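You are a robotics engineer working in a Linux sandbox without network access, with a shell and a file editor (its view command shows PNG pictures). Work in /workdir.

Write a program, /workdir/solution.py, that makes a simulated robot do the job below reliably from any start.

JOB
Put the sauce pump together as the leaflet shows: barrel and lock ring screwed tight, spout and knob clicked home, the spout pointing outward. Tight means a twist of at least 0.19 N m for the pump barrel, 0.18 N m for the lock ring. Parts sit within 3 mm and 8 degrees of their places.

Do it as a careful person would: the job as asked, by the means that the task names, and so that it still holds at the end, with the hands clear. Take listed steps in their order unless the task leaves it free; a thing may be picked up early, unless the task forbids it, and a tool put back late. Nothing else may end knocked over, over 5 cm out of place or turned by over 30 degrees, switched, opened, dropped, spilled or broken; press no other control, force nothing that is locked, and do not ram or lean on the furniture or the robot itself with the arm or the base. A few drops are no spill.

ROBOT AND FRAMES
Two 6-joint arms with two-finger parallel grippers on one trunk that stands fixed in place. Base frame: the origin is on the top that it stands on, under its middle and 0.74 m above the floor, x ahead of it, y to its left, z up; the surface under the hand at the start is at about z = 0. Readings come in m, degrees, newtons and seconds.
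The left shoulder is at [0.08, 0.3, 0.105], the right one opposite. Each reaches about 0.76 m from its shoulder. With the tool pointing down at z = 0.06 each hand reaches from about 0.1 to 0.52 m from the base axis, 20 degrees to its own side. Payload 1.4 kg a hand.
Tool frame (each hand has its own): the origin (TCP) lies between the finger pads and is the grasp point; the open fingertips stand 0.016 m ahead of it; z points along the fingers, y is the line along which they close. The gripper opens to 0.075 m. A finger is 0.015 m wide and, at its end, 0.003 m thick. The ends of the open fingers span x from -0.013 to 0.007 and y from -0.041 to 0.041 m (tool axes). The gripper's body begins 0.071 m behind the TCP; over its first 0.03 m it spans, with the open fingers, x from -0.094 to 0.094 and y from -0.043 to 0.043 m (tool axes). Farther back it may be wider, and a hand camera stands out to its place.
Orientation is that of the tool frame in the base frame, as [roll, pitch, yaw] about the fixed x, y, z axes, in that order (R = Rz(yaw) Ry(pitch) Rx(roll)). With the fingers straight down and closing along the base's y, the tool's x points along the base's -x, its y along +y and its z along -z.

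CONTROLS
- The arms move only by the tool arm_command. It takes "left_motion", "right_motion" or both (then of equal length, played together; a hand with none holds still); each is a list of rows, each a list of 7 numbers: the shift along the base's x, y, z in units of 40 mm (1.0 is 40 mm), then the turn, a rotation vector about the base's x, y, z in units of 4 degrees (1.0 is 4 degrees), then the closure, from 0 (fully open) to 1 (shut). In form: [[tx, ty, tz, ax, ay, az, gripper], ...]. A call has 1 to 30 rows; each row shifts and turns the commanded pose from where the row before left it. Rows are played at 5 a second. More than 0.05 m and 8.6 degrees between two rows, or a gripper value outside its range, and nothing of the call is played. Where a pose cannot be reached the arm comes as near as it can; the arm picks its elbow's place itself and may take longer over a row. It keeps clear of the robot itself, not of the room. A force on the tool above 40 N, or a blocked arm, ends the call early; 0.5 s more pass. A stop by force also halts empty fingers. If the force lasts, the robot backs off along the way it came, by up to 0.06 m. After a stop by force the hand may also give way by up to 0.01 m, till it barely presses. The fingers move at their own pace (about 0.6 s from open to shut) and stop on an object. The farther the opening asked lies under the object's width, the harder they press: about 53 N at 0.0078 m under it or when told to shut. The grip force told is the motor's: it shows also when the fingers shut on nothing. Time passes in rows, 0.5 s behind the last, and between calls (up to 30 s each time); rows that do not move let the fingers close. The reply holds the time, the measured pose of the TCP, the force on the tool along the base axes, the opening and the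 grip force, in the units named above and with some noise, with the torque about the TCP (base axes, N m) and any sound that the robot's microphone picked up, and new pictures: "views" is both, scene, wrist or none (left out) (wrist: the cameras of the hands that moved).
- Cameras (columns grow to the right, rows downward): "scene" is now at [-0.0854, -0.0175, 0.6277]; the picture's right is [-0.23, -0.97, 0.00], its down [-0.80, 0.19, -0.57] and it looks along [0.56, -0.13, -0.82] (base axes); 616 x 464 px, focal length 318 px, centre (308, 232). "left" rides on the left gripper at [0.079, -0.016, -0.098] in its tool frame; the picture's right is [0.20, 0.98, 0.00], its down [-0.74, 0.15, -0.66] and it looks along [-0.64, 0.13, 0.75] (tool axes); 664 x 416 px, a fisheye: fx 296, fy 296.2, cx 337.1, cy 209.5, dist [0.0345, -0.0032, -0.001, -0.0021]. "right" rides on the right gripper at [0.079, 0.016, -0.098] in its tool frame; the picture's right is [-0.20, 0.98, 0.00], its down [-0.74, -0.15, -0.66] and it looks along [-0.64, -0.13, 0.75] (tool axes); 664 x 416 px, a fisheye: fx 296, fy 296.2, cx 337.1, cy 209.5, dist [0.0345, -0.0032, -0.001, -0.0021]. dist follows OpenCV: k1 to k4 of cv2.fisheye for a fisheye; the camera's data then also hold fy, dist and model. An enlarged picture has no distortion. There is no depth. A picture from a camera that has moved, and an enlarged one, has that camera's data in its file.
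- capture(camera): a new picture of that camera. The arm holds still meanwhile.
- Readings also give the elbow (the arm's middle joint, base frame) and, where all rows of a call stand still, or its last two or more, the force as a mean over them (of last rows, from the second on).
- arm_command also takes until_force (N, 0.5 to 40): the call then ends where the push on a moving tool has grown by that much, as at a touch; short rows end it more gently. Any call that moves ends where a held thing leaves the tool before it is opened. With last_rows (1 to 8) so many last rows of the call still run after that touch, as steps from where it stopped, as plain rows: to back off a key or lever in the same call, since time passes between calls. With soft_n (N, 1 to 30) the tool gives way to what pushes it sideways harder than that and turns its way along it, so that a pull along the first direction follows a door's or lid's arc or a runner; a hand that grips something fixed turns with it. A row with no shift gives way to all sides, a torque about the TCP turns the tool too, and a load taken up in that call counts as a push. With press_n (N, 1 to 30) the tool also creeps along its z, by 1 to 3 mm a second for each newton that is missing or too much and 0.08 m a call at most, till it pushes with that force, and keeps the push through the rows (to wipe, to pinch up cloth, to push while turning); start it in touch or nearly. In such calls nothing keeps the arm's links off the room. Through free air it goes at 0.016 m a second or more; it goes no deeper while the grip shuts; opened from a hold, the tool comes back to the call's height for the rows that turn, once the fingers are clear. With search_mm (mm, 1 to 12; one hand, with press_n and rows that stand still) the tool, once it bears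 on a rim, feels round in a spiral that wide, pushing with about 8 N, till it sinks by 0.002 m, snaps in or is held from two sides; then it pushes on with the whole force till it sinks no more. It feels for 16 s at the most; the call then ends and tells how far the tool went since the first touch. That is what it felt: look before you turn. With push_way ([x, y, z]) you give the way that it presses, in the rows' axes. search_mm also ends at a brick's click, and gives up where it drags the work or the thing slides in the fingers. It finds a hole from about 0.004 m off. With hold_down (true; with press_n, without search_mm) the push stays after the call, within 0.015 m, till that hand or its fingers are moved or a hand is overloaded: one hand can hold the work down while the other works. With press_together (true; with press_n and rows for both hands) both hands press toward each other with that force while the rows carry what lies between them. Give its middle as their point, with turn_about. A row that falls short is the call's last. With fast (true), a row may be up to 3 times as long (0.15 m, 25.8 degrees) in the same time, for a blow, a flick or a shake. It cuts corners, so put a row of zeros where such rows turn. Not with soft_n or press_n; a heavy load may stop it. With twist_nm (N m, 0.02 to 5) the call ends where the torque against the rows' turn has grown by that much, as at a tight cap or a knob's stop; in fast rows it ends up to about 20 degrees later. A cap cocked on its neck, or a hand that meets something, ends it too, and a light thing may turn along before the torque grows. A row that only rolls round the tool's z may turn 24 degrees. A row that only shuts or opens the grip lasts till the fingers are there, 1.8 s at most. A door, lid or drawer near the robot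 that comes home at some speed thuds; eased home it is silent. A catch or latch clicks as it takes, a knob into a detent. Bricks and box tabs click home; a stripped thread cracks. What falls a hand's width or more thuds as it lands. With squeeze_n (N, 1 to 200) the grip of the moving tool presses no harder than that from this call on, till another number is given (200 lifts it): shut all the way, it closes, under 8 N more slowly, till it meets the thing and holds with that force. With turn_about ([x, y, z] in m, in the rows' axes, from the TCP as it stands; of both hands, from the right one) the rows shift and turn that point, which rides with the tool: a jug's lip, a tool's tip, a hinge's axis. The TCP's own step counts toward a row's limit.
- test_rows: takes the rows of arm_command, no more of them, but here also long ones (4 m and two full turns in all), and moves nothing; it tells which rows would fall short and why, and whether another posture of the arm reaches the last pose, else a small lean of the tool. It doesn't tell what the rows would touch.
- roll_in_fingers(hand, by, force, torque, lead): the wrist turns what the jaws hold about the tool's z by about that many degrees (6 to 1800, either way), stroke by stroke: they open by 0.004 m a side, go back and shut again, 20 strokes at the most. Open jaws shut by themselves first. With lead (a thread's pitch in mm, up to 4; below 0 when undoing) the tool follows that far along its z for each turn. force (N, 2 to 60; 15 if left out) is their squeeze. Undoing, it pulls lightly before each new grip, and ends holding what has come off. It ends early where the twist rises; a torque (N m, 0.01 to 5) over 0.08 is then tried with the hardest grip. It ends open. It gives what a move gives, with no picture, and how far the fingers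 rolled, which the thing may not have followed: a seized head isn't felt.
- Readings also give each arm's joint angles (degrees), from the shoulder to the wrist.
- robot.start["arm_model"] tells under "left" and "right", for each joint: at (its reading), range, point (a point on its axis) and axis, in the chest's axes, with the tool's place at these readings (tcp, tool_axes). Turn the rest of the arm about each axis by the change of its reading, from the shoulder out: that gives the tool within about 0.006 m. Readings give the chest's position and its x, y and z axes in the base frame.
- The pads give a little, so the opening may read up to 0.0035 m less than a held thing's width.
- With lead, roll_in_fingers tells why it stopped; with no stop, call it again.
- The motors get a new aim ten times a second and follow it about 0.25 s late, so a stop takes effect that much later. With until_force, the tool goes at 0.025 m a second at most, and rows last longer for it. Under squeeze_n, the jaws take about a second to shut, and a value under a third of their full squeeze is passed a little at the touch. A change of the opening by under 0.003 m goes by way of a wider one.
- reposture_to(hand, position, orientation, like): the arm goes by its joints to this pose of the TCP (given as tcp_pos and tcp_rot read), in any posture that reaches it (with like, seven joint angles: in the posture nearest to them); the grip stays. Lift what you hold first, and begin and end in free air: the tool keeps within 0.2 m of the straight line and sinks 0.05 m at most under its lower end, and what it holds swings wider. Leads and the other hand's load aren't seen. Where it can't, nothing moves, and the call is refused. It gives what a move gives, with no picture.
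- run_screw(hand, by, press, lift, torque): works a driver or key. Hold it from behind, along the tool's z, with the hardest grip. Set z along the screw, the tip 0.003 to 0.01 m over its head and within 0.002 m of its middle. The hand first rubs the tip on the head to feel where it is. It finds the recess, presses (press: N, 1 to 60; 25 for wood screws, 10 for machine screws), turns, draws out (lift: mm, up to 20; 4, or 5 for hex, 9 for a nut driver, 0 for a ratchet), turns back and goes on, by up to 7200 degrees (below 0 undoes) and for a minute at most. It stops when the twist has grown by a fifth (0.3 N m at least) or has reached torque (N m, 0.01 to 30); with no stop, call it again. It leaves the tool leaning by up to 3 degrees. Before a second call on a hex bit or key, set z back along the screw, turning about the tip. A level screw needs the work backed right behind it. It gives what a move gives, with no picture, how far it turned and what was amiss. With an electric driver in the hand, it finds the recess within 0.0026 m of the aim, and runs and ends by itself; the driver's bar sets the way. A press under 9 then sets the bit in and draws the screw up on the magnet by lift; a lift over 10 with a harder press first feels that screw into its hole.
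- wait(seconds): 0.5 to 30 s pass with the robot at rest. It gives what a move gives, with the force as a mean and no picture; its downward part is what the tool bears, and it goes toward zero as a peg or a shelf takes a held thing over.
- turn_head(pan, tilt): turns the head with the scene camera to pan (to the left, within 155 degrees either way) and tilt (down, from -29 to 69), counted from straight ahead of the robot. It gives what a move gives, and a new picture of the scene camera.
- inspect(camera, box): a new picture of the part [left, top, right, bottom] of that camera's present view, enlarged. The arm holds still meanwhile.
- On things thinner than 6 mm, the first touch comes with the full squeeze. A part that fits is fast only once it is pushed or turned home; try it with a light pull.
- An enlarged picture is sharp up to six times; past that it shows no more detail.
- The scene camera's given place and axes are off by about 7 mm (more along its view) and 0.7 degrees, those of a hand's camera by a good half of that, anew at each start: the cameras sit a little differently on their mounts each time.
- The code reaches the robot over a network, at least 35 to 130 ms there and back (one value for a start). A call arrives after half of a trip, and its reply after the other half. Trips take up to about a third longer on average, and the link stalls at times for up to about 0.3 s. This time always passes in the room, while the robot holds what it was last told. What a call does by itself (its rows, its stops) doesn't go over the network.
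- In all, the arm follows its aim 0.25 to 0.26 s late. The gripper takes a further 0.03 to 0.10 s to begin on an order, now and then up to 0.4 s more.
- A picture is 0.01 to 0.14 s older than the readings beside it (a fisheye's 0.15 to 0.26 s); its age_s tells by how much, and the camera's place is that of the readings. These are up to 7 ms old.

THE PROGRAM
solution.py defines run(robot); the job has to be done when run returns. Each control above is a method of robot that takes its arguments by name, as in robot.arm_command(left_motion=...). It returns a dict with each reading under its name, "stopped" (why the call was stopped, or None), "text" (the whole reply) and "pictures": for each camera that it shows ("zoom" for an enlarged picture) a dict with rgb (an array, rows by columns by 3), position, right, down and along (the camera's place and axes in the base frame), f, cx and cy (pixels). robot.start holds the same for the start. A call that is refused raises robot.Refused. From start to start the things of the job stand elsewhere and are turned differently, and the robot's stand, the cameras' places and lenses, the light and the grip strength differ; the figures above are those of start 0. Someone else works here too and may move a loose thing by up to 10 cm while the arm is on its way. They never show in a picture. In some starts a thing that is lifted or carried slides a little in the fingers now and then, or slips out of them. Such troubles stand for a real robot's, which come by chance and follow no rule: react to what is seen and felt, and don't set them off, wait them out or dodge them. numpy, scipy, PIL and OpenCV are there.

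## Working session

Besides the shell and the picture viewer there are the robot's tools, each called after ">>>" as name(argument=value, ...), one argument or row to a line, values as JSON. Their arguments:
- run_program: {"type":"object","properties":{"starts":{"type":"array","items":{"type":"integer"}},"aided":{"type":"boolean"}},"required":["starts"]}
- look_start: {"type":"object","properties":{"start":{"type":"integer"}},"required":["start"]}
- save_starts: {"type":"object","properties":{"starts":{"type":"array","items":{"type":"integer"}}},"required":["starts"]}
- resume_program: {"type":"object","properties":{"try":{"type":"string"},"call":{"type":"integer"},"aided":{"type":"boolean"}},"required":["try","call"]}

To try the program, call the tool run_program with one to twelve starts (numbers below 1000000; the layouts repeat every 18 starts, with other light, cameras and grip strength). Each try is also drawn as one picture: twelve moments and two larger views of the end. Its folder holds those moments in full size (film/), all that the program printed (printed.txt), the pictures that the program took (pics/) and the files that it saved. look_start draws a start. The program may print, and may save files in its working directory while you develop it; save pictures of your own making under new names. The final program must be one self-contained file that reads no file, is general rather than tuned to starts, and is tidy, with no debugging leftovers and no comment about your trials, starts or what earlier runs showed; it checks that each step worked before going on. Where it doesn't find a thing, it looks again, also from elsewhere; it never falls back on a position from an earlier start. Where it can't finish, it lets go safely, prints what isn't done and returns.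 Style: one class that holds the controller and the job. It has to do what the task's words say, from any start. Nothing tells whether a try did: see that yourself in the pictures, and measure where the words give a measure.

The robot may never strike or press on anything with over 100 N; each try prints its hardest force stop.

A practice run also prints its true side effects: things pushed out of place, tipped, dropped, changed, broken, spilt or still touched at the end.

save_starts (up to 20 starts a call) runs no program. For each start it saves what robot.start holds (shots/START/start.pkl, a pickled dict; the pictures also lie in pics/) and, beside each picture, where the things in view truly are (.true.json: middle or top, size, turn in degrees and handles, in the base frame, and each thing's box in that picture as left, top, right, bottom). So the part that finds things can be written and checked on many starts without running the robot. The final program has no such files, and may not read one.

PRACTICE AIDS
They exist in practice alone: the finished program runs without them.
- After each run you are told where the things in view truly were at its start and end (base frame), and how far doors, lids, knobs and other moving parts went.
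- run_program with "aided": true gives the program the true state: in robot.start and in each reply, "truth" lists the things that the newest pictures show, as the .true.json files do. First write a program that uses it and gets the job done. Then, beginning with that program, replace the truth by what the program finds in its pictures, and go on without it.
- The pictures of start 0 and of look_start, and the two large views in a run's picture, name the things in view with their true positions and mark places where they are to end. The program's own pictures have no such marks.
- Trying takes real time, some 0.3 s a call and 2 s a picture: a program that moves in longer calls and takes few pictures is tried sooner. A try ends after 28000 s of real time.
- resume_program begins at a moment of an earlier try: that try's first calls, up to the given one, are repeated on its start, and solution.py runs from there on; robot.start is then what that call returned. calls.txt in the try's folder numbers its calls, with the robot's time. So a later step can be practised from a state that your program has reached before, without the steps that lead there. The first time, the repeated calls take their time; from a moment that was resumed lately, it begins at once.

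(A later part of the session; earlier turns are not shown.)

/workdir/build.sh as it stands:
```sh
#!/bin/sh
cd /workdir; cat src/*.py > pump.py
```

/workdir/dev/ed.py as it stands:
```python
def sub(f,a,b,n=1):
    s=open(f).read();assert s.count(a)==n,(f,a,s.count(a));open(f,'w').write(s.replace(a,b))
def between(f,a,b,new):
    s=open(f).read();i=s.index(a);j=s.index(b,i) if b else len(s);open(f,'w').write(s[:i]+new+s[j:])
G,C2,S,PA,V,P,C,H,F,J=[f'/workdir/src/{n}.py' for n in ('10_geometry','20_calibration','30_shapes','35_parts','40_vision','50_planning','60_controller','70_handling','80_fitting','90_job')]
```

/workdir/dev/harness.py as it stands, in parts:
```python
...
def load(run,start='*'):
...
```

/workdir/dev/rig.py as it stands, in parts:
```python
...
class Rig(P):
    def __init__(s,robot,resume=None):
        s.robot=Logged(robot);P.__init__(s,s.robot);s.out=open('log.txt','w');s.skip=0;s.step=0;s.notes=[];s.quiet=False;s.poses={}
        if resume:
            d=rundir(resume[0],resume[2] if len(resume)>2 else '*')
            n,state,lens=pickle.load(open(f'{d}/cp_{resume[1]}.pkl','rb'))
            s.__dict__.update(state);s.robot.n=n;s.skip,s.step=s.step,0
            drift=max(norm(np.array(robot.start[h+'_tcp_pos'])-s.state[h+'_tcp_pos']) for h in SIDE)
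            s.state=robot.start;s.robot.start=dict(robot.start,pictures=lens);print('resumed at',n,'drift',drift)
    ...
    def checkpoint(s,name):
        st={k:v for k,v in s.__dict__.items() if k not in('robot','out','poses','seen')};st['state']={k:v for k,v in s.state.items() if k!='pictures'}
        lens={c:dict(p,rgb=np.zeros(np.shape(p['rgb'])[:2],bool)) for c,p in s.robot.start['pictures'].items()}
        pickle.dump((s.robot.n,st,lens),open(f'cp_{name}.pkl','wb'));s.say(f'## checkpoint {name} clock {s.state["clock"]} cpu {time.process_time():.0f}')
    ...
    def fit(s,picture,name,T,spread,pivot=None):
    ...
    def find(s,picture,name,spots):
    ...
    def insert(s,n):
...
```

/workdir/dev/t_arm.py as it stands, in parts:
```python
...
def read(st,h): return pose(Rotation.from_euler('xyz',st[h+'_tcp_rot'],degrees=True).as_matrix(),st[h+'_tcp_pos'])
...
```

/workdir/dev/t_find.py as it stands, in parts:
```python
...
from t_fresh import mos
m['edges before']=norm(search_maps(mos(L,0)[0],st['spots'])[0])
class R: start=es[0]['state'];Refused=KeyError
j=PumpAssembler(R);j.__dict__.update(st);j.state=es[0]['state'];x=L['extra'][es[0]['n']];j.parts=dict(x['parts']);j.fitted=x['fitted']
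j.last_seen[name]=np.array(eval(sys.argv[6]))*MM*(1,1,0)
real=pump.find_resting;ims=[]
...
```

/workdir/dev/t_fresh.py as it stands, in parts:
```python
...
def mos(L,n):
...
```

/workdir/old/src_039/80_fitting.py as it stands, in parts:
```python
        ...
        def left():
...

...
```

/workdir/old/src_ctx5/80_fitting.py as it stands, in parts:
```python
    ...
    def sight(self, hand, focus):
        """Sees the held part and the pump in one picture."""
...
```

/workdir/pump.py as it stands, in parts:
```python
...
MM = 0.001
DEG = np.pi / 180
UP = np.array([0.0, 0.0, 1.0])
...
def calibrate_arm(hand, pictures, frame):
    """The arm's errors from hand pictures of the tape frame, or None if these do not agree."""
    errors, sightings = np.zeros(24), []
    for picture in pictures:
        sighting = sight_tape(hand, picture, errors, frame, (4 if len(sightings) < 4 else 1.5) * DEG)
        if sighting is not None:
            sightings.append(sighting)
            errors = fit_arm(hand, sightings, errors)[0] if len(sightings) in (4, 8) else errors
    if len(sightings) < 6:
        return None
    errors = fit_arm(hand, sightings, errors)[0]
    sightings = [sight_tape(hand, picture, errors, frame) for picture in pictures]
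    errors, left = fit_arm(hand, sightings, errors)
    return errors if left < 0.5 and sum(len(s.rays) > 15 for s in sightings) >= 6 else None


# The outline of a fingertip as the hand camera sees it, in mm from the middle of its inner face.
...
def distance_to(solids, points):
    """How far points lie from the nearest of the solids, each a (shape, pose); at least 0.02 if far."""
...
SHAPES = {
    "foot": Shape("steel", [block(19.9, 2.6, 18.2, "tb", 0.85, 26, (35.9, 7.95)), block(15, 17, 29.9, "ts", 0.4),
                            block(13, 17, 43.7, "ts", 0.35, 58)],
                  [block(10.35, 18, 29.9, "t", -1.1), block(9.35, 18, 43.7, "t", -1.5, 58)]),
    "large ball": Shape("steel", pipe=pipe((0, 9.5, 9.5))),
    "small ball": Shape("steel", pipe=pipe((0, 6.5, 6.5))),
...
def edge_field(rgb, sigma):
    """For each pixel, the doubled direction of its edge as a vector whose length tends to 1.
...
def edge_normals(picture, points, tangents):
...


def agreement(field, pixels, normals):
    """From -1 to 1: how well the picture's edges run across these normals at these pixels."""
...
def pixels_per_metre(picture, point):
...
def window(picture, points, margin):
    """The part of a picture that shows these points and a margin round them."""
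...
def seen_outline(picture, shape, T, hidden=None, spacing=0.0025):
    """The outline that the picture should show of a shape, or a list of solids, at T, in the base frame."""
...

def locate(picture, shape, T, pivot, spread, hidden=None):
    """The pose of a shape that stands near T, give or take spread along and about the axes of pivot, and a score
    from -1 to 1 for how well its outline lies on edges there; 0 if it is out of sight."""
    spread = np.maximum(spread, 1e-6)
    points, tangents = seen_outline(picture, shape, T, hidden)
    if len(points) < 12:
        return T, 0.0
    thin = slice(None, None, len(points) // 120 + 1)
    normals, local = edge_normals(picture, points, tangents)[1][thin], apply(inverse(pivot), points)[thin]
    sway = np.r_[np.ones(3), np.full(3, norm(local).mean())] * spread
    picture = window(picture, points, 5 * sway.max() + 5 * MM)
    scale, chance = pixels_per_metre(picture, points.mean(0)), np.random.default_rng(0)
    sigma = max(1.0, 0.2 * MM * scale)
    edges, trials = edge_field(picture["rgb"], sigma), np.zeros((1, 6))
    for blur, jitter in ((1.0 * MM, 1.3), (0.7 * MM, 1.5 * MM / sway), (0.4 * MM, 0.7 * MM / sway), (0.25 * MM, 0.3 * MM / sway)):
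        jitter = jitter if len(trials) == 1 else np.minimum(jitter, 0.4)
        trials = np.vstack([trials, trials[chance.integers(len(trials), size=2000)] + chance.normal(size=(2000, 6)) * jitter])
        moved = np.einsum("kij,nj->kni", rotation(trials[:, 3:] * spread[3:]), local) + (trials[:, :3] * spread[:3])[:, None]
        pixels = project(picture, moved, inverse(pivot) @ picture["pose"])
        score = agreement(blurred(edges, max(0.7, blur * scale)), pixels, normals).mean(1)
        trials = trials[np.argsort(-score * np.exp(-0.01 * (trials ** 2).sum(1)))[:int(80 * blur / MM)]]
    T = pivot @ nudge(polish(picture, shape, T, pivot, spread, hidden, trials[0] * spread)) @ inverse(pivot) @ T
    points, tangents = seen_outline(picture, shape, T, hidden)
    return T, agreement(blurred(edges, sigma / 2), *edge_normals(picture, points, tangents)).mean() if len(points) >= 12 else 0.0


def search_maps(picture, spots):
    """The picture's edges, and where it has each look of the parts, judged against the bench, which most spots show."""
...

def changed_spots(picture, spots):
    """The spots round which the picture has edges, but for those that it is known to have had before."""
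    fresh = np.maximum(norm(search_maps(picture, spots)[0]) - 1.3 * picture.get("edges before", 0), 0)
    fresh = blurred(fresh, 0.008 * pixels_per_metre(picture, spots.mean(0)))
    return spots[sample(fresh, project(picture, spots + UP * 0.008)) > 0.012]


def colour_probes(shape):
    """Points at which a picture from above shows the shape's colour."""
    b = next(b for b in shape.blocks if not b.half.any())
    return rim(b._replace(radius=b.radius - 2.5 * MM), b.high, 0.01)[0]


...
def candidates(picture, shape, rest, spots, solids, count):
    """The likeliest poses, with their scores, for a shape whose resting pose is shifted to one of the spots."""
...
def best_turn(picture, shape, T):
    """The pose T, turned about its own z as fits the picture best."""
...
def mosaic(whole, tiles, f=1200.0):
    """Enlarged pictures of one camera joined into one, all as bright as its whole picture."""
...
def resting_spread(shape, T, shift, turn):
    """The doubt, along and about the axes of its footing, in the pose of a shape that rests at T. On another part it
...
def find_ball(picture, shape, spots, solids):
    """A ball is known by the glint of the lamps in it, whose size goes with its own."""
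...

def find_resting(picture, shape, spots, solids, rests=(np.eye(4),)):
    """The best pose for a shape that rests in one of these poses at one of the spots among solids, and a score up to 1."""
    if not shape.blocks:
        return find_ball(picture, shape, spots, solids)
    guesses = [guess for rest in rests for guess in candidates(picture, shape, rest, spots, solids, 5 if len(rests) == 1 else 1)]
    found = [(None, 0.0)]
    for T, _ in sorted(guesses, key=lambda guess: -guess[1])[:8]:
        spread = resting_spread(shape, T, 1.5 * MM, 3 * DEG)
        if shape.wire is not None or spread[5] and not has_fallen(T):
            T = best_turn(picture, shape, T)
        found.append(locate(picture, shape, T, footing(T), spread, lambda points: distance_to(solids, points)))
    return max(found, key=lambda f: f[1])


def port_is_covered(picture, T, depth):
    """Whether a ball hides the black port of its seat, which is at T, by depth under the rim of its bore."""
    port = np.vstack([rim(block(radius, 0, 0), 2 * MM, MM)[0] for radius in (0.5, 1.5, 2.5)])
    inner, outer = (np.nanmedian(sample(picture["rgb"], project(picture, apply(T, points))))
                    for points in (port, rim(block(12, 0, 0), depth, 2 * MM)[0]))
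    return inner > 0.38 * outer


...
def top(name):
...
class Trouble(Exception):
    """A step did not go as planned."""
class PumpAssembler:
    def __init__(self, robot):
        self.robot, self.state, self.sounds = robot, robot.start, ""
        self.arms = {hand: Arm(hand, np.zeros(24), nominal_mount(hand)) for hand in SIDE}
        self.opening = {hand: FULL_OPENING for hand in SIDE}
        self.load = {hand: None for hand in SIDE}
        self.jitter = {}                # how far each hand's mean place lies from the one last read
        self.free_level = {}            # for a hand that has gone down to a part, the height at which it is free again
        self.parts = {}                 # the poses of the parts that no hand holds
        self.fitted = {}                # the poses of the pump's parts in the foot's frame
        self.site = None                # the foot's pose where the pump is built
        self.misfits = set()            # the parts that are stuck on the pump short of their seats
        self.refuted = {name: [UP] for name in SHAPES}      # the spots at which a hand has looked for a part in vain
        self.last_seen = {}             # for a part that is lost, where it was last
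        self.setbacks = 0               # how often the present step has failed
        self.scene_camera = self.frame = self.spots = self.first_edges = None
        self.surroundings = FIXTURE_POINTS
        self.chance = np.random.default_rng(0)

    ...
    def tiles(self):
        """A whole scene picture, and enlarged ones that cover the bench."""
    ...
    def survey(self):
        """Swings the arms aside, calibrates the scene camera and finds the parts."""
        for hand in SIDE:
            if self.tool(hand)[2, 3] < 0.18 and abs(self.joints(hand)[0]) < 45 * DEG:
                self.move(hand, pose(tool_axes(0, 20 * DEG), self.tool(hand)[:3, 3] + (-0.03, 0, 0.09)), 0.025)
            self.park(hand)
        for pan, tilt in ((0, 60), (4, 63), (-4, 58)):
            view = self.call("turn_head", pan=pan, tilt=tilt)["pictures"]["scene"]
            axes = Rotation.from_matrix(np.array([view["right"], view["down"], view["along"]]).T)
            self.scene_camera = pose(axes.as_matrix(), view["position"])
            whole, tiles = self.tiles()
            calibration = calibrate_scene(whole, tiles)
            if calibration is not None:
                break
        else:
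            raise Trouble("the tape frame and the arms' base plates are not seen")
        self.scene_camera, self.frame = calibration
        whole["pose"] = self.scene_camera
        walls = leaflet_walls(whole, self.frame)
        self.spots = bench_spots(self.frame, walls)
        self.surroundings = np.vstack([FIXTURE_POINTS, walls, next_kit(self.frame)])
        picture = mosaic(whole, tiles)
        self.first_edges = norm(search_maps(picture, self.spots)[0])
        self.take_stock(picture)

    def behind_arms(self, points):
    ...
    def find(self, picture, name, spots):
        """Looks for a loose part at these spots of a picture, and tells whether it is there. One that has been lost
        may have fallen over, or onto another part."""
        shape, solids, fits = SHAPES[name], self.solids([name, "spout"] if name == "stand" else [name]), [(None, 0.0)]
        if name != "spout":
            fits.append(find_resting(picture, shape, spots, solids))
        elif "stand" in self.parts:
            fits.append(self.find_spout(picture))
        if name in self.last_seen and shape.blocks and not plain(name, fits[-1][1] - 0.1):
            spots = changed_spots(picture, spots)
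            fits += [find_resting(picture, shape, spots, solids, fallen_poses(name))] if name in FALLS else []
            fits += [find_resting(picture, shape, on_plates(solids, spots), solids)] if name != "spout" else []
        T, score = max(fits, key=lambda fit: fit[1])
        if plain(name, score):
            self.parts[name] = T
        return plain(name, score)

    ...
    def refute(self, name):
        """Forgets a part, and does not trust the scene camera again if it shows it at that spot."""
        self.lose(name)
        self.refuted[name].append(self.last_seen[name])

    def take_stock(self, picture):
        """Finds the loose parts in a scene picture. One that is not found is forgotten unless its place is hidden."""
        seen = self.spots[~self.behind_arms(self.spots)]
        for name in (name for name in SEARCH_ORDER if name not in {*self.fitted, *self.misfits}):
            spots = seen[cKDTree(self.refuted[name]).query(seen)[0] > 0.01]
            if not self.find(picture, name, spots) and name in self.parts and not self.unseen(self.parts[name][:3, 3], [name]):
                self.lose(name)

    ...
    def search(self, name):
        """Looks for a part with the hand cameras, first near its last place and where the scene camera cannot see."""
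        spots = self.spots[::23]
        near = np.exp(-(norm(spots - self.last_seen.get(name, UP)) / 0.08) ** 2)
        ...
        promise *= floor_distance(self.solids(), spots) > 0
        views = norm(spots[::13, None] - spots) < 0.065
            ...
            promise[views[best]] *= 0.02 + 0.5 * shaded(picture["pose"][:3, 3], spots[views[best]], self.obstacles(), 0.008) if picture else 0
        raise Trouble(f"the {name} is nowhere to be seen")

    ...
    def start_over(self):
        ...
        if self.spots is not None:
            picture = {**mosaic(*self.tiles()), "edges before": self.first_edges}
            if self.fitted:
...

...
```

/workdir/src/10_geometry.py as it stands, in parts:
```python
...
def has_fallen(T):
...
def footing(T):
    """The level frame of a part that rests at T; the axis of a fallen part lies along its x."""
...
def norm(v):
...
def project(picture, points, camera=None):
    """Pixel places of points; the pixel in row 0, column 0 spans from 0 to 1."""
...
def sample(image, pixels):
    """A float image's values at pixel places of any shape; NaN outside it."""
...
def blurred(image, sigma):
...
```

View /workdir/tmp/a.png

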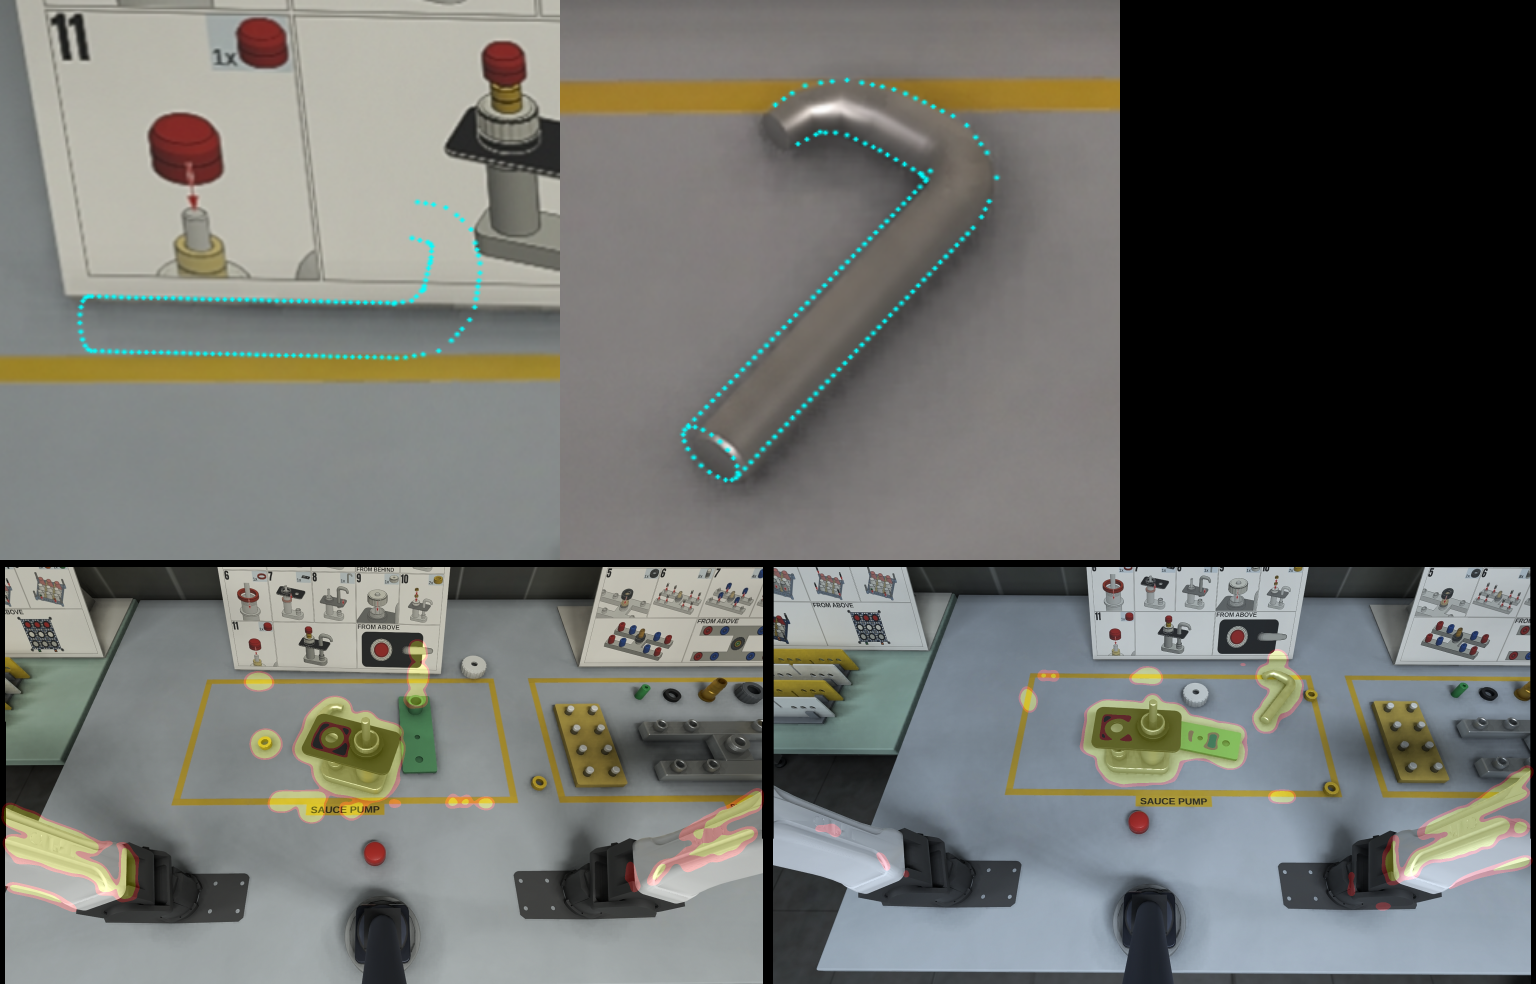

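```bash
cd /workdir && python3 - <<'EOF'
import sys;sys.path.insert(0,'dev')
from ed import *
sub(V,'''def locate(picture, shape, T, pivot, spread, hidden=None):
    """The pose of a shape that stands near T, give or take spread along and about the axes of pivot, and a score
    from -1 to 1 for how well its outline lies on edges there; 0 if it is out of sight."""
''','''def outline_score(picture, shape, T, hidden):
    """From -1 to 1: how well the outline of a shape at T lies on edges; 0 if it is out of sight."""
    points, tangents = seen_outline(picture, shape, T, hidden)
    if len(points) < 12:
        return 0.0
    picture = window(picture, points, 5 * MM)
    sigma = max(1.0, 0.2 * MM * pixels_per_metre(picture, points.mean(0)))
    return agreement(blurred(edge_field(picture["rgb"], sigma), sigma / 2), *edge_normals(picture, points, tangents)).mean()


def locate(picture, shape, T, pivot, spread, hidden=None):
    """The pose of a shape that stands near T, give or take spread along and about the axes of pivot, and its score."""
''')
sub(V,'''    sigma = max(1.0, 0.2 * MM * scale)
    edges, trials = edge_field(picture["rgb"], sigma), np.zeros((1, 6))
''','''    edges, trials = edge_field(picture["rgb"], max(1.0, 0.2 * MM * scale)), np.zeros((1, 6))
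''')
sub(V,'''    points, tangents = seen_outline(picture, shape, T, hidden)
    return T, agreement(blurred(edges, sigma / 2), *edge_normals(picture, points, tangents)).mean() if len(points) >= 12 else 0.0
''','''    return T, outline_score(picture, shape, T, hidden)
''')
between(V,"def changed_spots","def colour_probes",'''def changes(picture, before, spots):
    """The picture for a search in which the edges of one taken before, if there is one, do not count, and the spots
    round which edges are left."""
    edges, masks = search_maps(picture, spots)
    if before is not None:
        edges = edges * (norm(edges) > 2 * norm(search_maps(before, spots)[0]))[..., None]
    busy = blurred(norm(edges), 0.008 * pixels_per_metre(picture, spots.mean(0)))
    return dict(picture, maps=(edges, masks), before=before), spots[sample(busy, project(picture, spots + UP * 0.008)) > 0.012]


''')
between(V,"def find_resting","def port_is_covered",'''def find_resting(picture, shape, spots, solids, rests=(np.eye(4),)):
    """The best pose for a shape that rests in one of these poses at one of the spots among solids, and its score."""
    def hidden(points):
        return distance_to(solids, points) - 1.5 * MM * (len(rests) > 1)

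    if not shape.blocks:
        return find_ball(picture, shape, spots, solids)
    guesses = [guess for rest in rests for guess in candidates(picture, shape, rest, spots, solids, 5 if len(rests) == 1 else 1)]
    found = [(None, 0.0)]
    for T, _ in sorted(guesses, key=lambda guess: -guess[1])[:8]:
        spread = resting_spread(shape, T, 1.5 * MM, 3 * DEG)
        if shape.wire is not None or spread[5] and not has_fallen(T):
            T = best_turn(picture, shape, T)
        T, score = locate(picture, shape, T, footing(T), spread, hidden)
        if has_fallen(T) and picture.get("before"):
            score = 1.3 * (score - max(outline_score(picture["before"], shape, T, hidden), 0))
        found.append((T, score))
    return max(found, key=lambda fit: fit[1])


''')
sub(C,'''            spots = changed_spots(picture, spots)
''','''            picture, spots = changes(picture, None if "joints" in picture else self.first_picture, spots)
''')
sub(C,'''        picture = mosaic(whole, tiles)
        self.first_edges = norm(search_maps(picture, self.spots)[0])
        self.take_stock(picture)
''','''        self.first_picture = mosaic(whole, tiles)
        self.take_stock(self.first_picture)
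''')
sub(C,"self.first_edges = None","self.first_picture = None")
sub(J,'''{**mosaic(*self.tiles()), "edges before": self.first_edges}''',"mosaic(*self.tiles())")
# refutations hold for all pictures until a search finds nothing else
sub(C,'''            spots = seen[cKDTree(self.refuted[name]).query(seen)[0] > 0.01]
            if not self.find(picture, name, spots) and''','''            if not self.find(picture, name, seen) and''')
sub(C,'''        if name != "spout":
            fits.append(find_resting(picture, shape, spots, solids))''','''        spots = spots[cKDTree(self.refuted[name]).query(spots)[0] > max(0.01, top(name) / 4)]
        if name != "spout":
            fits.append(find_resting(picture, shape, spots, solids))''')
sub(C,'''        raise Trouble(f"the {name} is nowhere to be seen")''','''        self.refuted[name] = [UP]
        raise Trouble(f"the {name} is nowhere to be seen")''')
sub(C,'"""Forgets a part, and does not trust the scene camera again if it shows it at that spot."""','"""Forgets a part, and looks for it elsewhere first."""')
s=open('/workdir/dev/t_find.py').read()
s=s.replace("m['edges before']=norm(search_maps(mos(L,0)[0],st['spots'])[0])","st['first_picture']=mos(L,0)[0]").replace("j.last_seen[name]=","j.refuted={n:[UP] for n in SHAPES};j.last_seen[name]=")
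open('/workdir/dev/t_find.py','w').write(s)
sub('/workdir/dev/rig.py',"if k not in('robot','out','poses','seen')","if k not in('robot','out','poses','seen','first_picture')")
sub('/workdir/dev/rig.py',"s.__dict__.update(state);","s.__dict__.update(state);s.first_picture=pickle.load(open(f'{d}/first.pkl','rb')) if os.path.exists(f'{d}/first.pkl') else None;")
sub('/workdir/dev/rig.py',"        lens={c:","        if s.first_picture and not os.path.exists('first.pkl'): pickle.dump({k:v.astype(np.uint8) if k=='rgb' else v for k,v in s.first_picture.items() if k!='maps'},open('first.pkl','wb'))\n        lens={c:")
sub('/workdir/dev/rig.py',"else None;","else None\n            if s.first_picture: s.first_picture['rgb']=s.first_picture['rgb'].astype(np.float32)\n            ")
EOF
./build.sh; t(){ echo "== $*: $(python3 dev/t_find.py "$@" 2>&1 | head -4 | tr '\n' '|')"; }; (t 41 209 spout 597 spout "(360,-193,0)";  t 41 211 spout 789 spout "(360,-193,0)"; t 41 211 spout 866 spout "(360,-193,0)"; t 41 207 spout 610 spout "(360,-193,0)") > tmp/f1.txt & t 41 210 spout 727 spout "(332,19,0)"; t 41 211 barrel 250 barrel "(200,100,0)";  t 41 207 spring 345 spring "(100,0,0)"; t 41 211 plunger 545 plunger "(100,0,0)"; t 40 205 spout 500 spout "(100,0,0)"; wait; cat tmp/f1.txt; df -h /workdir | tail -1
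```

```text
== 41 210 spout 727 spout (332,19,0): 15360 True 0.11 (array([401. ,  93.9,   9.7]), -120, 90) 29.6|False|0.22 [360.  138.    9.8] -20 90|0.22 [386.   48.    9.8] -110 90|
== 41 211 barrel 250 barrel (200,100,0): 145850 False 0.34 (array([211.7, -79.6,   0. ]), 0, 0) 4.8|10186 True 0.68 (array([183.3, 102.1,  19.5]), -168, 86) 15.1|3302 False 0.19 (array([197.3,  96.1,  17.8]), 0, 3) 1.1|True|
== 41 207 spring 345 spring (100,0,0): 130543 False 0.21 (array([ 359.9, -143.2,    0. ]), 86, 0) 2.8|7904 True 0.57 (array([111. , -28.7,  13.8]), -105, 90) 4.3|3512 False 0.32 (array([211.3,  57.5,  20. ]), 88, 9) 0.2|True|
== 41 211 plunger 545 plunger (100,0,0): 145916 False 0.17 (array([357.9, -76.2,  -0. ]), 0, 0) 4.5|12724 True 0.86 (array([371.5, 178.5,  16. ]), -33, 96) 13.1|4177 False 0.0 None 0.0|True|
== 40 205 spout 500 spout (100,0,0): 17133 True 0.62 (array([340.6, -97.7,   9.7]), -3, 90) 28.1|True|0.31 [ 406.  -102.     9.8] -5 90|0.27 [328.   42.    9.8] -90 90|
== 41 209 spout 597 spout (360,-193,0): 17321 True 0.55 (array([352.1,  38.6,   9.8]), -37, 90) 33.9|True|0.25 [162.   96.    9.8] -160 90|0.24 [406.    0.    9.8] -35 90|
== 41 211 spout 789 spout (360,-193,0): 21915 True 0.71 (array([ 364.9, -213.7,    9.8]), -38, 90) 40.9|True|0.32 [ 418.  -254.     9.8] -35 90|0.31 [ 416.  -252.     9.8] -40 90|
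== 41 211 spout 866 spout (360,-193,0): 22009 True 0.82 (array([ 190.1, -180.4,    9.8]), 98, 90) 33.5|True|0.37 [ 180.  -110.     9.8] 100 90|0.36 [ 180.  -116.     9.8] 90 90|
== 41 207 spout 610 spout (360,-193,0): 17261 True 0.84 (array([ 330.8, -271.6,    9.7]), -4, 90) 30.2|True|0.38 [ 398.  -276.     9.8] -5 90|0.33 [332.   36.    9.8] -95 90|
/dev/vda        252G  9.3G   72G  12% /
```

```bash
cd /workdir && python3 - <<'EOF'
import sys;sys.path.insert(0,'dev')
from ed import *
sub(V,"key=lambda guess: -guess[1])[:8]:","key=lambda guess: -guess[1])[:12]:")
EOF
./build.sh; cat > dev/lint.py <<'EOF'
import ast,re,collections
src=open('/workdir/pump.py').read();tree=ast.parse(src)
uses=collections.Counter(n.id for n in ast.walk(tree) if isinstance(n,ast.Name) and isinstance(n.ctx,ast.Load))+collections.Counter(n.attr for n in ast.walk(tree) if isinstance(n,ast.Attribute) and isinstance(n.ctx,ast.Load))
top=[]
for n in tree.body:
    if isinstance(n,(ast.FunctionDef,ast.ClassDef)): top.append(n.name)
    if isinstance(n,ast.ClassDef): top+=[m.name for m in n.body if isinstance(m,ast.FunctionDef)]
    if isinstance(n,ast.Assign): top+=[m.id for t in n.targets for m in ast.walk(t) if isinstance(m,ast.Name)]
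    if isinstance(n,(ast.Import,ast.ImportFrom)): top+=[a.asname or a.name for a in n.names]
print('unused',[t for t in top if not uses[t]]);print('twice',[t for t,c in collections.Counter(top).items() if c>1])
import builtins
for f in ast.walk(tree):
    if isinstance(f,ast.FunctionDef):
        st={n.id for n in ast.walk(f) if isinstance(n,ast.Name) and isinstance(n.ctx,ast.Store)}|{a.arg for g in ast.walk(f) if isinstance(g,(ast.FunctionDef,ast.Lambda)) for a in g.args.args+[x for x in (g.args.vararg,g.args.kwarg) if x]}|{g.name for g in ast.walk(f) if isinstance(g,(ast.FunctionDef,ast.ExceptHandler))}
        ld={n.id for n in ast.walk(f) if isinstance(n,ast.Name) and isinstance(n.ctx,ast.Load)}
        un=st-ld-{'_','self',f.name}
        if un: print('unused local',f.name,un)
        if f in tree.body or any(f in c.body for c in tree.body if isinstance(c,ast.ClassDef)):
            miss=ld-st-set(top)-set(dir(builtins))
            if miss: print('undefined',f.name,miss)
ls=[len(l) for l in src.split('\n')];print(len(ls),'lines; over 120:',sum(l>120 for l in ls),'over 130:',sum(l>130 for l in ls),'max',max(ls))
EOF
python3 dev/lint.py; cp pump.py solution.py
```

```text
unused ['__init__']
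twice []
2174 lines; over 120: 76 over 130: 29 max 148
```

>>> run_program(
  starts=[300,301,302,303,304,305],
)

```text
start 300: the program ran to its end; ended at 1507 s after 805 calls; force stops 0; side effects: none; picture: runs/042_start300/film.png
truly, at the start (base frame, m): valve foot middle [0.332, 0.073, 0.022], turned 65.0 degrees; large ball middle [0.199, -0.173, 0.01], turned -25.0 degrees; return spring middle [0.199, -0.125, 0.018], turned 101.0 degrees; lid gasket middle [0.346, 0.395, 0.004], turned 89.0 degrees; pump lid middle [0.174, 0.148, 0.007], turned -11.0 degrees; portion collar middle [0.245, -0.27, 0.005], turned -147.0 degrees; portion collar middle [0.196, 0.049, 0.005], turned 76.0 degrees; pump barrel middle [0.391, 0.206, 0.05], turned -31.0 degrees; spout tube middle [0.433, -0.065, 0.068], turned 1.0 degrees; lock ring middle [0.513, -0.19, 0.009], turned 99.0 degrees; plunger knob middle [0.121, 0.011, 0.012], turned -125.0 degrees; jet strainer middle [0.391, -0.353, 0.016], turned 90.0 degrees; jet strainer middle [0.347, -0.353, 0.016], turned 90.0 degrees; jet strainer middle [0.391, -0.397, 0.016], turned 90.0 degrees; jet strainer middle [0.303, -0.353, 0.016], turned 90.0 degrees; jet strainer middle [0.347, -0.397, 0.016], turned 90.0 degrees
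truly, at the end (base frame, m): valve foot middle [0.264, 0.045, 0.022], turned 69.0 degrees; large ball middle [0.254, 0.021, 0.028], turned 73.0 degrees; small ball middle [0.276, 0.075, 0.025], turned -174.0 degrees; return spring middle [0.255, 0.021, 0.048], turned 112.0 degrees; plunger middle [0.255, 0.021, 0.116], turned 7.0 degrees; pump lid middle [0.264, 0.044, 0.101], turned 70.0 degrees; portion collar middle [0.255, 0.021, 0.132], turned -78.0 degrees; portion collar middle [0.255, 0.021, 0.142], turned 40.0 degrees; pump barrel middle [0.255, 0.021, 0.068], turned -67.0 degrees; spout tube middle [0.285, 0.099, 0.097], turned 69.0 degrees; lock ring middle [0.255, 0.021, 0.117], turned 84.0 degrees; plunger knob middle [0.255, 0.021, 0.167], turned -101.0 degrees; spray header middle [0.305, -0.62, 0.02], turned -90.0 degrees; jet strainer middle [0.259, -0.397, 0.016], turned 90.0 degrees
Trouble: the lid is not where it was.
Trouble: the ring is not where it was.
The pump is put together.

start 301: the program ran to its end; ended at 1400 s after 765 calls; force stops 0; side effects: none; picture: runs/042_start301/film.png
truly, at the start (base frame, m): valve foot middle [0.169, -0.191, 0.022], turned 110.0 degrees; large ball middle [0.336, -0.119, 0.01], turned 69.0 degrees; return spring middle [0.452, 0.201, 0.018], turned -145.0 degrees; plunger middle [0.355, 0.212, 0.05], turned 166.0 degrees; lid gasket middle [0.273, -0.094, 0.004], turned 81.0 degrees; pump lid middle [0.432, 0.037, 0.007], turned 123.0 degrees; portion collar middle [0.223, -0.311, 0.005], turned 40.0 degrees; portion collar middle [0.431, -0.317, 0.005], turned -123.0 degrees; pump barrel middle [0.138, 0.17, 0.05], turned -25.0 degrees; spout tube middle [0.406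, -0.216, 0.068], turned -10.0 degrees; lock ring middle [0.427, -0.087, 0.009], turned 84.0 degrees; plunger knob middle [0.157, 0.019, 0.012], turned 162.0 degrees; drying block middle [0.327, -0.202, 0.017], turned -100.0 degrees; jet strainer middle [0.391, -0.453, 0.016], turned 90.0 degrees; jet strainer middle [0.347, -0.453, 0.016], turned 90.0 degrees; jet strainer middle [0.303, -0.453, 0.016], turned 90.0 degrees
truly, at the end (base frame, m): valve foot middle [0.272, 0.023, 0.022], turned 111.0 degrees; small ball middle [0.261, 0.053, 0.025], turned 67.0 degrees; lid gasket middle [0.282, -0.001, 0.09], turned 50.0 degrees; pump lid middle [0.273, 0.022, 0.101], turned 110.0 degrees; portion collar middle [0.282, -0.002, 0.132], turned 133.0 degrees; portion collar middle [0.282, -0.002, 0.142], turned -60.0 degrees; pump barrel middle [0.282, -0.001, 0.068], turned -46.0 degrees; spout tube middle [0.251, 0.077, 0.097], turned 112.0 degrees; lock ring middle [0.282, -0.001, 0.118], turned 108.0 degrees; plunger knob middle [0.282, -0.001, 0.167], turned 152.0 degrees; jet strainer middle [0.259, -0.497, 0.016], turned 90.0 degrees; jet strainer middle [0.259, -0.453, 0.016], turned 90.0 degrees; spray header middle [0.305, -0.72, 0.02], turned -90.0 degrees; jet strainer middle [0.303, -0.497, 0.016], turned 90.0 degrees; jet strainer middle [0.303, -0.453, 0.016], turned 90.0 degrees; strainer block middle [0.325, -0.475, 0.007], turned -90.0 degrees
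The pump is put together.

start 302: the program ran to its end; ended at 1437 s after 778 calls; force stops 0; side effects: none; picture: runs/042_start302/film.png
truly, at the start (base frame, m): valve foot middle [0.317, 0.155, 0.022], turned 17.0 degrees; large ball middle [0.494, -0.221, 0.01], turned 149.0 degrees; small ball middle [0.233, -0.26, 0.007], turned 143.0 degrees; return spring middle [0.25, 0.012, 0.018], turned -17.0 degrees; plunger middle [0.182, 0.326, 0.05], turned -59.0 degrees; lid gasket middle [0.117, -0.093, 0.004], turned -7.0 degrees; pump lid middle [0.449, 0.05, 0.007], turned -94.0 degrees; portion collar middle [0.328, -0.212, 0.005], turned 28.0 degrees; portion collar middle [0.234, -0.206, 0.005], turned -82.0 degrees; pump barrel middle [0.141, 0.129, 0.05], turned -123.0 degrees; spout tube middle [0.417, -0.099, 0.068], turned -5.0 degrees; lock ring middle [0.332, 0.032, 0.009], turned -116.0 degrees; plunger knob middle [0.299, -0.277, 0.012], turned 76.0 degrees; jet strainer middle [0.391, -0.353, 0.016], turned 90.0 degrees; jet strainer middle [0.347, -0.353, 0.016], turned 90.0 degrees; jet strainer middle [0.391, -0.397, 0.016], turned 90.0 degrees
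truly, at the end (base frame, m): valve foot middle [0.198, -0.049, 0.022], turned -90.0 degrees; small ball middle [0.198, -0.081, 0.025], turned 157.0 degrees; return spring middle [0.198, -0.022, 0.048], turned 25.0 degrees; plunger middle [0.198, -0.023, 0.116], turned -162.0 degrees; lid gasket middle [0.198, -0.022, 0.09], turned 22.0 degrees; pump lid middle [0.199, -0.047, 0.101], turned -90.0 degrees; portion collar middle [0.198, -0.023, 0.132], turned 74.0 degrees; portion collar middle [0.198, -0.023, 0.142], turned -36.0 degrees; pump barrel middle [0.198, -0.023, 0.068], turned -122.0 degrees; spout tube middle [0.199, -0.107, 0.097], turned -90.0 degrees; lock ring middle [0.198, -0.023, 0.117], turned -142.0 degrees; plunger knob middle [0.198, -0.023, 0.167], turned 151.0 degrees; spray header middle [0.305, -0.62, 0.02], turned -90.0 degrees; jet strainer middle [0.259, -0.397, 0.016], turned 90.0 degrees; jet strainer middle [0.259, -0.353, 0.016], turned 90.0 degrees; jet strainer middle [0.303, -0.397, 0.016], turned 90.0 degrees
The pump is put together.

start 303: the program ran to its end; ended at 1606 s after 849 calls; force stops 0; side effects: none; picture: runs/042_start303/film.png
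truly, at the start (base frame, m): valve foot middle [0.393, -0.204, 0.022], turned 9.0 degrees; large ball middle [0.14, -0.265, 0.01], turned -89.0 degrees; return spring middle [0.285, 0.111, 0.018], turned 113.0 degrees; plunger middle [0.422, 0.119, 0.05], turned 156.0 degrees; lid gasket middle [0.317, 0.013, 0.004], turned -106.0 degrees; pump lid middle [0.42, -0.045, 0.007], turned -99.0 degrees; portion collar middle [0.302, -0.455, 0.005], turned 38.0 degrees; pump barrel middle [0.12, 0.121, 0.05], turned 137.0 degrees; spout tube middle [0.393, -0.343, 0.068], turned -5.0 degrees; lock ring middle [0.287, -0.18, 0.009], turned 167.0 degrees; plunger knob middle [0.434, -0.44, 0.012], turned -10.0 degrees; drying block middle [0.313, -0.337, 0.017], turned -95.0 degrees; sauce pump leaflet middle [0.62, -0.153, 0.133], turned -91.0 degrees; yellow divider middle [0.411, 0.62, 0.033], turned -90.0 degrees; white divider middle [0.371, 0.62, 0.033], turned -90.0 degrees; white divider middle [0.451, 0.62, 0.033], turned -90.0 degrees
truly, at the end (base frame, m): valve foot middle [0.219, 0.026, 0.022], turned 93.0 degrees; large ball middle [0.221, 0.0, 0.028], turned -39.0 degrees; small ball middle [0.217, 0.058, 0.025], turned -103.0 degrees; plunger middle [0.221, 0.0, 0.116], turned 134.0 degrees; lid gasket middle [0.22, 0.0, 0.09], turned -102.0 degrees; pump lid middle [0.219, 0.025, 0.101], turned 93.0 degrees; portion collar middle [0.221, 0.0, 0.132], turned 133.0 degrees; portion collar middle [0.221, 0.0, 0.142], turned -102.0 degrees; pump barrel middle [0.221, 0.0, 0.068], turned 154.0 degrees; spout tube middle [0.216, 0.084, 0.097], turned 94.0 degrees; lock ring middle [0.221, 0.0, 0.117], turned -171.0 degrees; plunger knob middle [0.221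, 0.0, 0.167], turned 68.0 degrees; jet strainer middle [0.259, -0.597, 0.016], turned 90.0 degrees; jet strainer middle [0.259, -0.553, 0.016], turned 90.0 degrees; jet strainer middle [0.303, -0.597, 0.016], turned 90.0 degrees; jet strainer middle [0.303, -0.553, 0.016], turned 90.0 degrees
The pump is put together.

start 304: the program ran to its end; ended at 1482 s after 794 calls; force stops 0; side effects: none; picture: runs/042_start304/film.png
truly, at the start (base frame, m): valve foot middle [0.432, 0.168, 0.022], turned -29.0 degrees; large ball middle [0.133, -0.139, 0.01], turned -16.0 degrees; return spring middle [0.252, 0.296, 0.018], turned -76.0 degrees; plunger middle [0.233, 0.126, 0.05], turned -50.0 degrees; lid gasket middle [0.166, 0.22, 0.004], turned -118.0 degrees; pump lid middle [0.443, -0.046, 0.007], turned 96.0 degrees; portion collar middle [0.198, -0.257, 0.005], turned -104.0 degrees; pump barrel middle [0.303, 0.024, 0.05], turned 178.0 degrees; spout tube middle [0.445, -0.18, 0.068], turned 11.0 degrees; lock ring middle [0.189, 0.006, 0.009], turned -19.0 degrees; plunger knob middle [0.42, -0.322, 0.012], turned -74.0 degrees; drying block middle [0.366, -0.196, 0.017], turned -79.0 degrees; jet strainer middle [0.391, -0.453, 0.016], turned 90.0 degrees; jet strainer middle [0.347, -0.453, 0.016], turned 90.0 degrees; jet strainer middle [0.303, -0.453, 0.016], turned 90.0 degrees; strainer block middle [0.325, -0.475, 0.007], turned -90.0 degrees
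truly, at the end (base frame, m): valve foot middle [0.19, -0.026, 0.022], turned 75.0 degrees; large ball middle [0.183, -0.05, 0.028], turned -76.0 degrees; plunger middle [0.183, -0.051, 0.116], turned -49.0 degrees; lid gasket middle [0.183, -0.051, 0.09], turned -119.0 degrees; pump lid middle [0.19, -0.026, 0.101], turned 75.0 degrees; portion collar middle [0.183, -0.051, 0.142], turned 153.0 degrees; portion collar middle [0.183, -0.051, 0.132], turned -28.0 degrees; pump barrel middle [0.183, -0.051, 0.068], turned 163.0 degrees; spout tube middle [0.205, 0.03, 0.097], turned 75.0 degrees; lock ring middle [0.183, -0.051, 0.117], turned 2.0 degrees; plunger knob middle [0.183, -0.051, 0.167], turned -14.0 degrees; jet strainer middle [0.259, -0.497, 0.016], turned 90.0 degrees; jet strainer middle [0.259, -0.453, 0.016], turned 90.0 degrees; spray header middle [0.305, -0.72, 0.02], turned -90.0 degrees; jet strainer middle [0.303, -0.497, 0.016], turned 90.0 degrees; jet strainer middle [0.303, -0.453, 0.016], turned 90.0 degrees
The pump is put together.

start 305: the program ran to its end; ended at 1384 s after 736 calls; force stops 0; side effects: none; picture: runs/042_start305/film.png
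truly, at the start (base frame, m): valve foot middle [0.262, 0.164, 0.022], turned 115.0 degrees; large ball middle [0.11, -0.03, 0.01], turned -178.0 degrees; return spring middle [0.139, 0.161, 0.018], turned -176.0 degrees; plunger middle [0.404, -0.002, 0.05], turned 156.0 degrees; lid gasket middle [0.294, 0.367, 0.004], turned -136.0 degrees; pump lid middle [0.458, 0.138, 0.007], turned -97.0 degrees; portion collar middle [0.24, -0.231, 0.005], turned -135.0 degrees; portion collar middle [0.139, 0.018, 0.005], turned -149.0 degrees; pump barrel middle [0.214, 0.027, 0.05], turned -5.0 degrees; spout tube middle [0.447, -0.118, 0.068], turned -7.0 degrees; lock ring middle [0.475, 0.001, 0.009], turned -106.0 degrees; plunger knob middle [0.375, -0.192, 0.012], turned -153.0 degrees; jet strainer middle [0.391, -0.353, 0.016], turned 90.0 degrees; jet strainer middle [0.347, -0.353, 0.016], turned 90.0 degrees; jet strainer middle [0.391, -0.397, 0.016], turned 90.0 degrees; jet strainer middle [0.303, -0.353, 0.016], turned 90.0 degrees
truly, at the end (base frame, m): valve foot middle [0.257, 0.006, 0.022], turned 93.0 degrees; large ball middle [0.258, -0.02, 0.028], turned -145.0 degrees; small ball middle [0.255, 0.038, 0.025], turned 126.0 degrees; return spring middle [0.259, -0.019, 0.048], turned 165.0 degrees; plunger middle [0.258, -0.02, 0.116], turned 159.0 degrees; pump lid middle [0.257, 0.005, 0.101], turned 93.0 degrees; portion collar middle [0.258, -0.02, 0.142], turned -88.0 degrees; portion collar middle [0.258, -0.02, 0.132], turned -131.0 degrees; pump barrel middle [0.258, -0.02, 0.068], turned -18.0 degrees; spout tube middle [0.254, 0.064, 0.097], turned 93.0 degrees; lock ring middle [0.258, -0.02, 0.117], turned -68.0 degrees; plunger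 knob middle [0.258, -0.02, 0.167], turned -119.0 degrees; spray header middle [0.305, -0.62, 0.02], turned -90.0 degrees; jet strainer middle [0.259, -0.397, 0.016], turned 90.0 degrees
The pump is put together.
```

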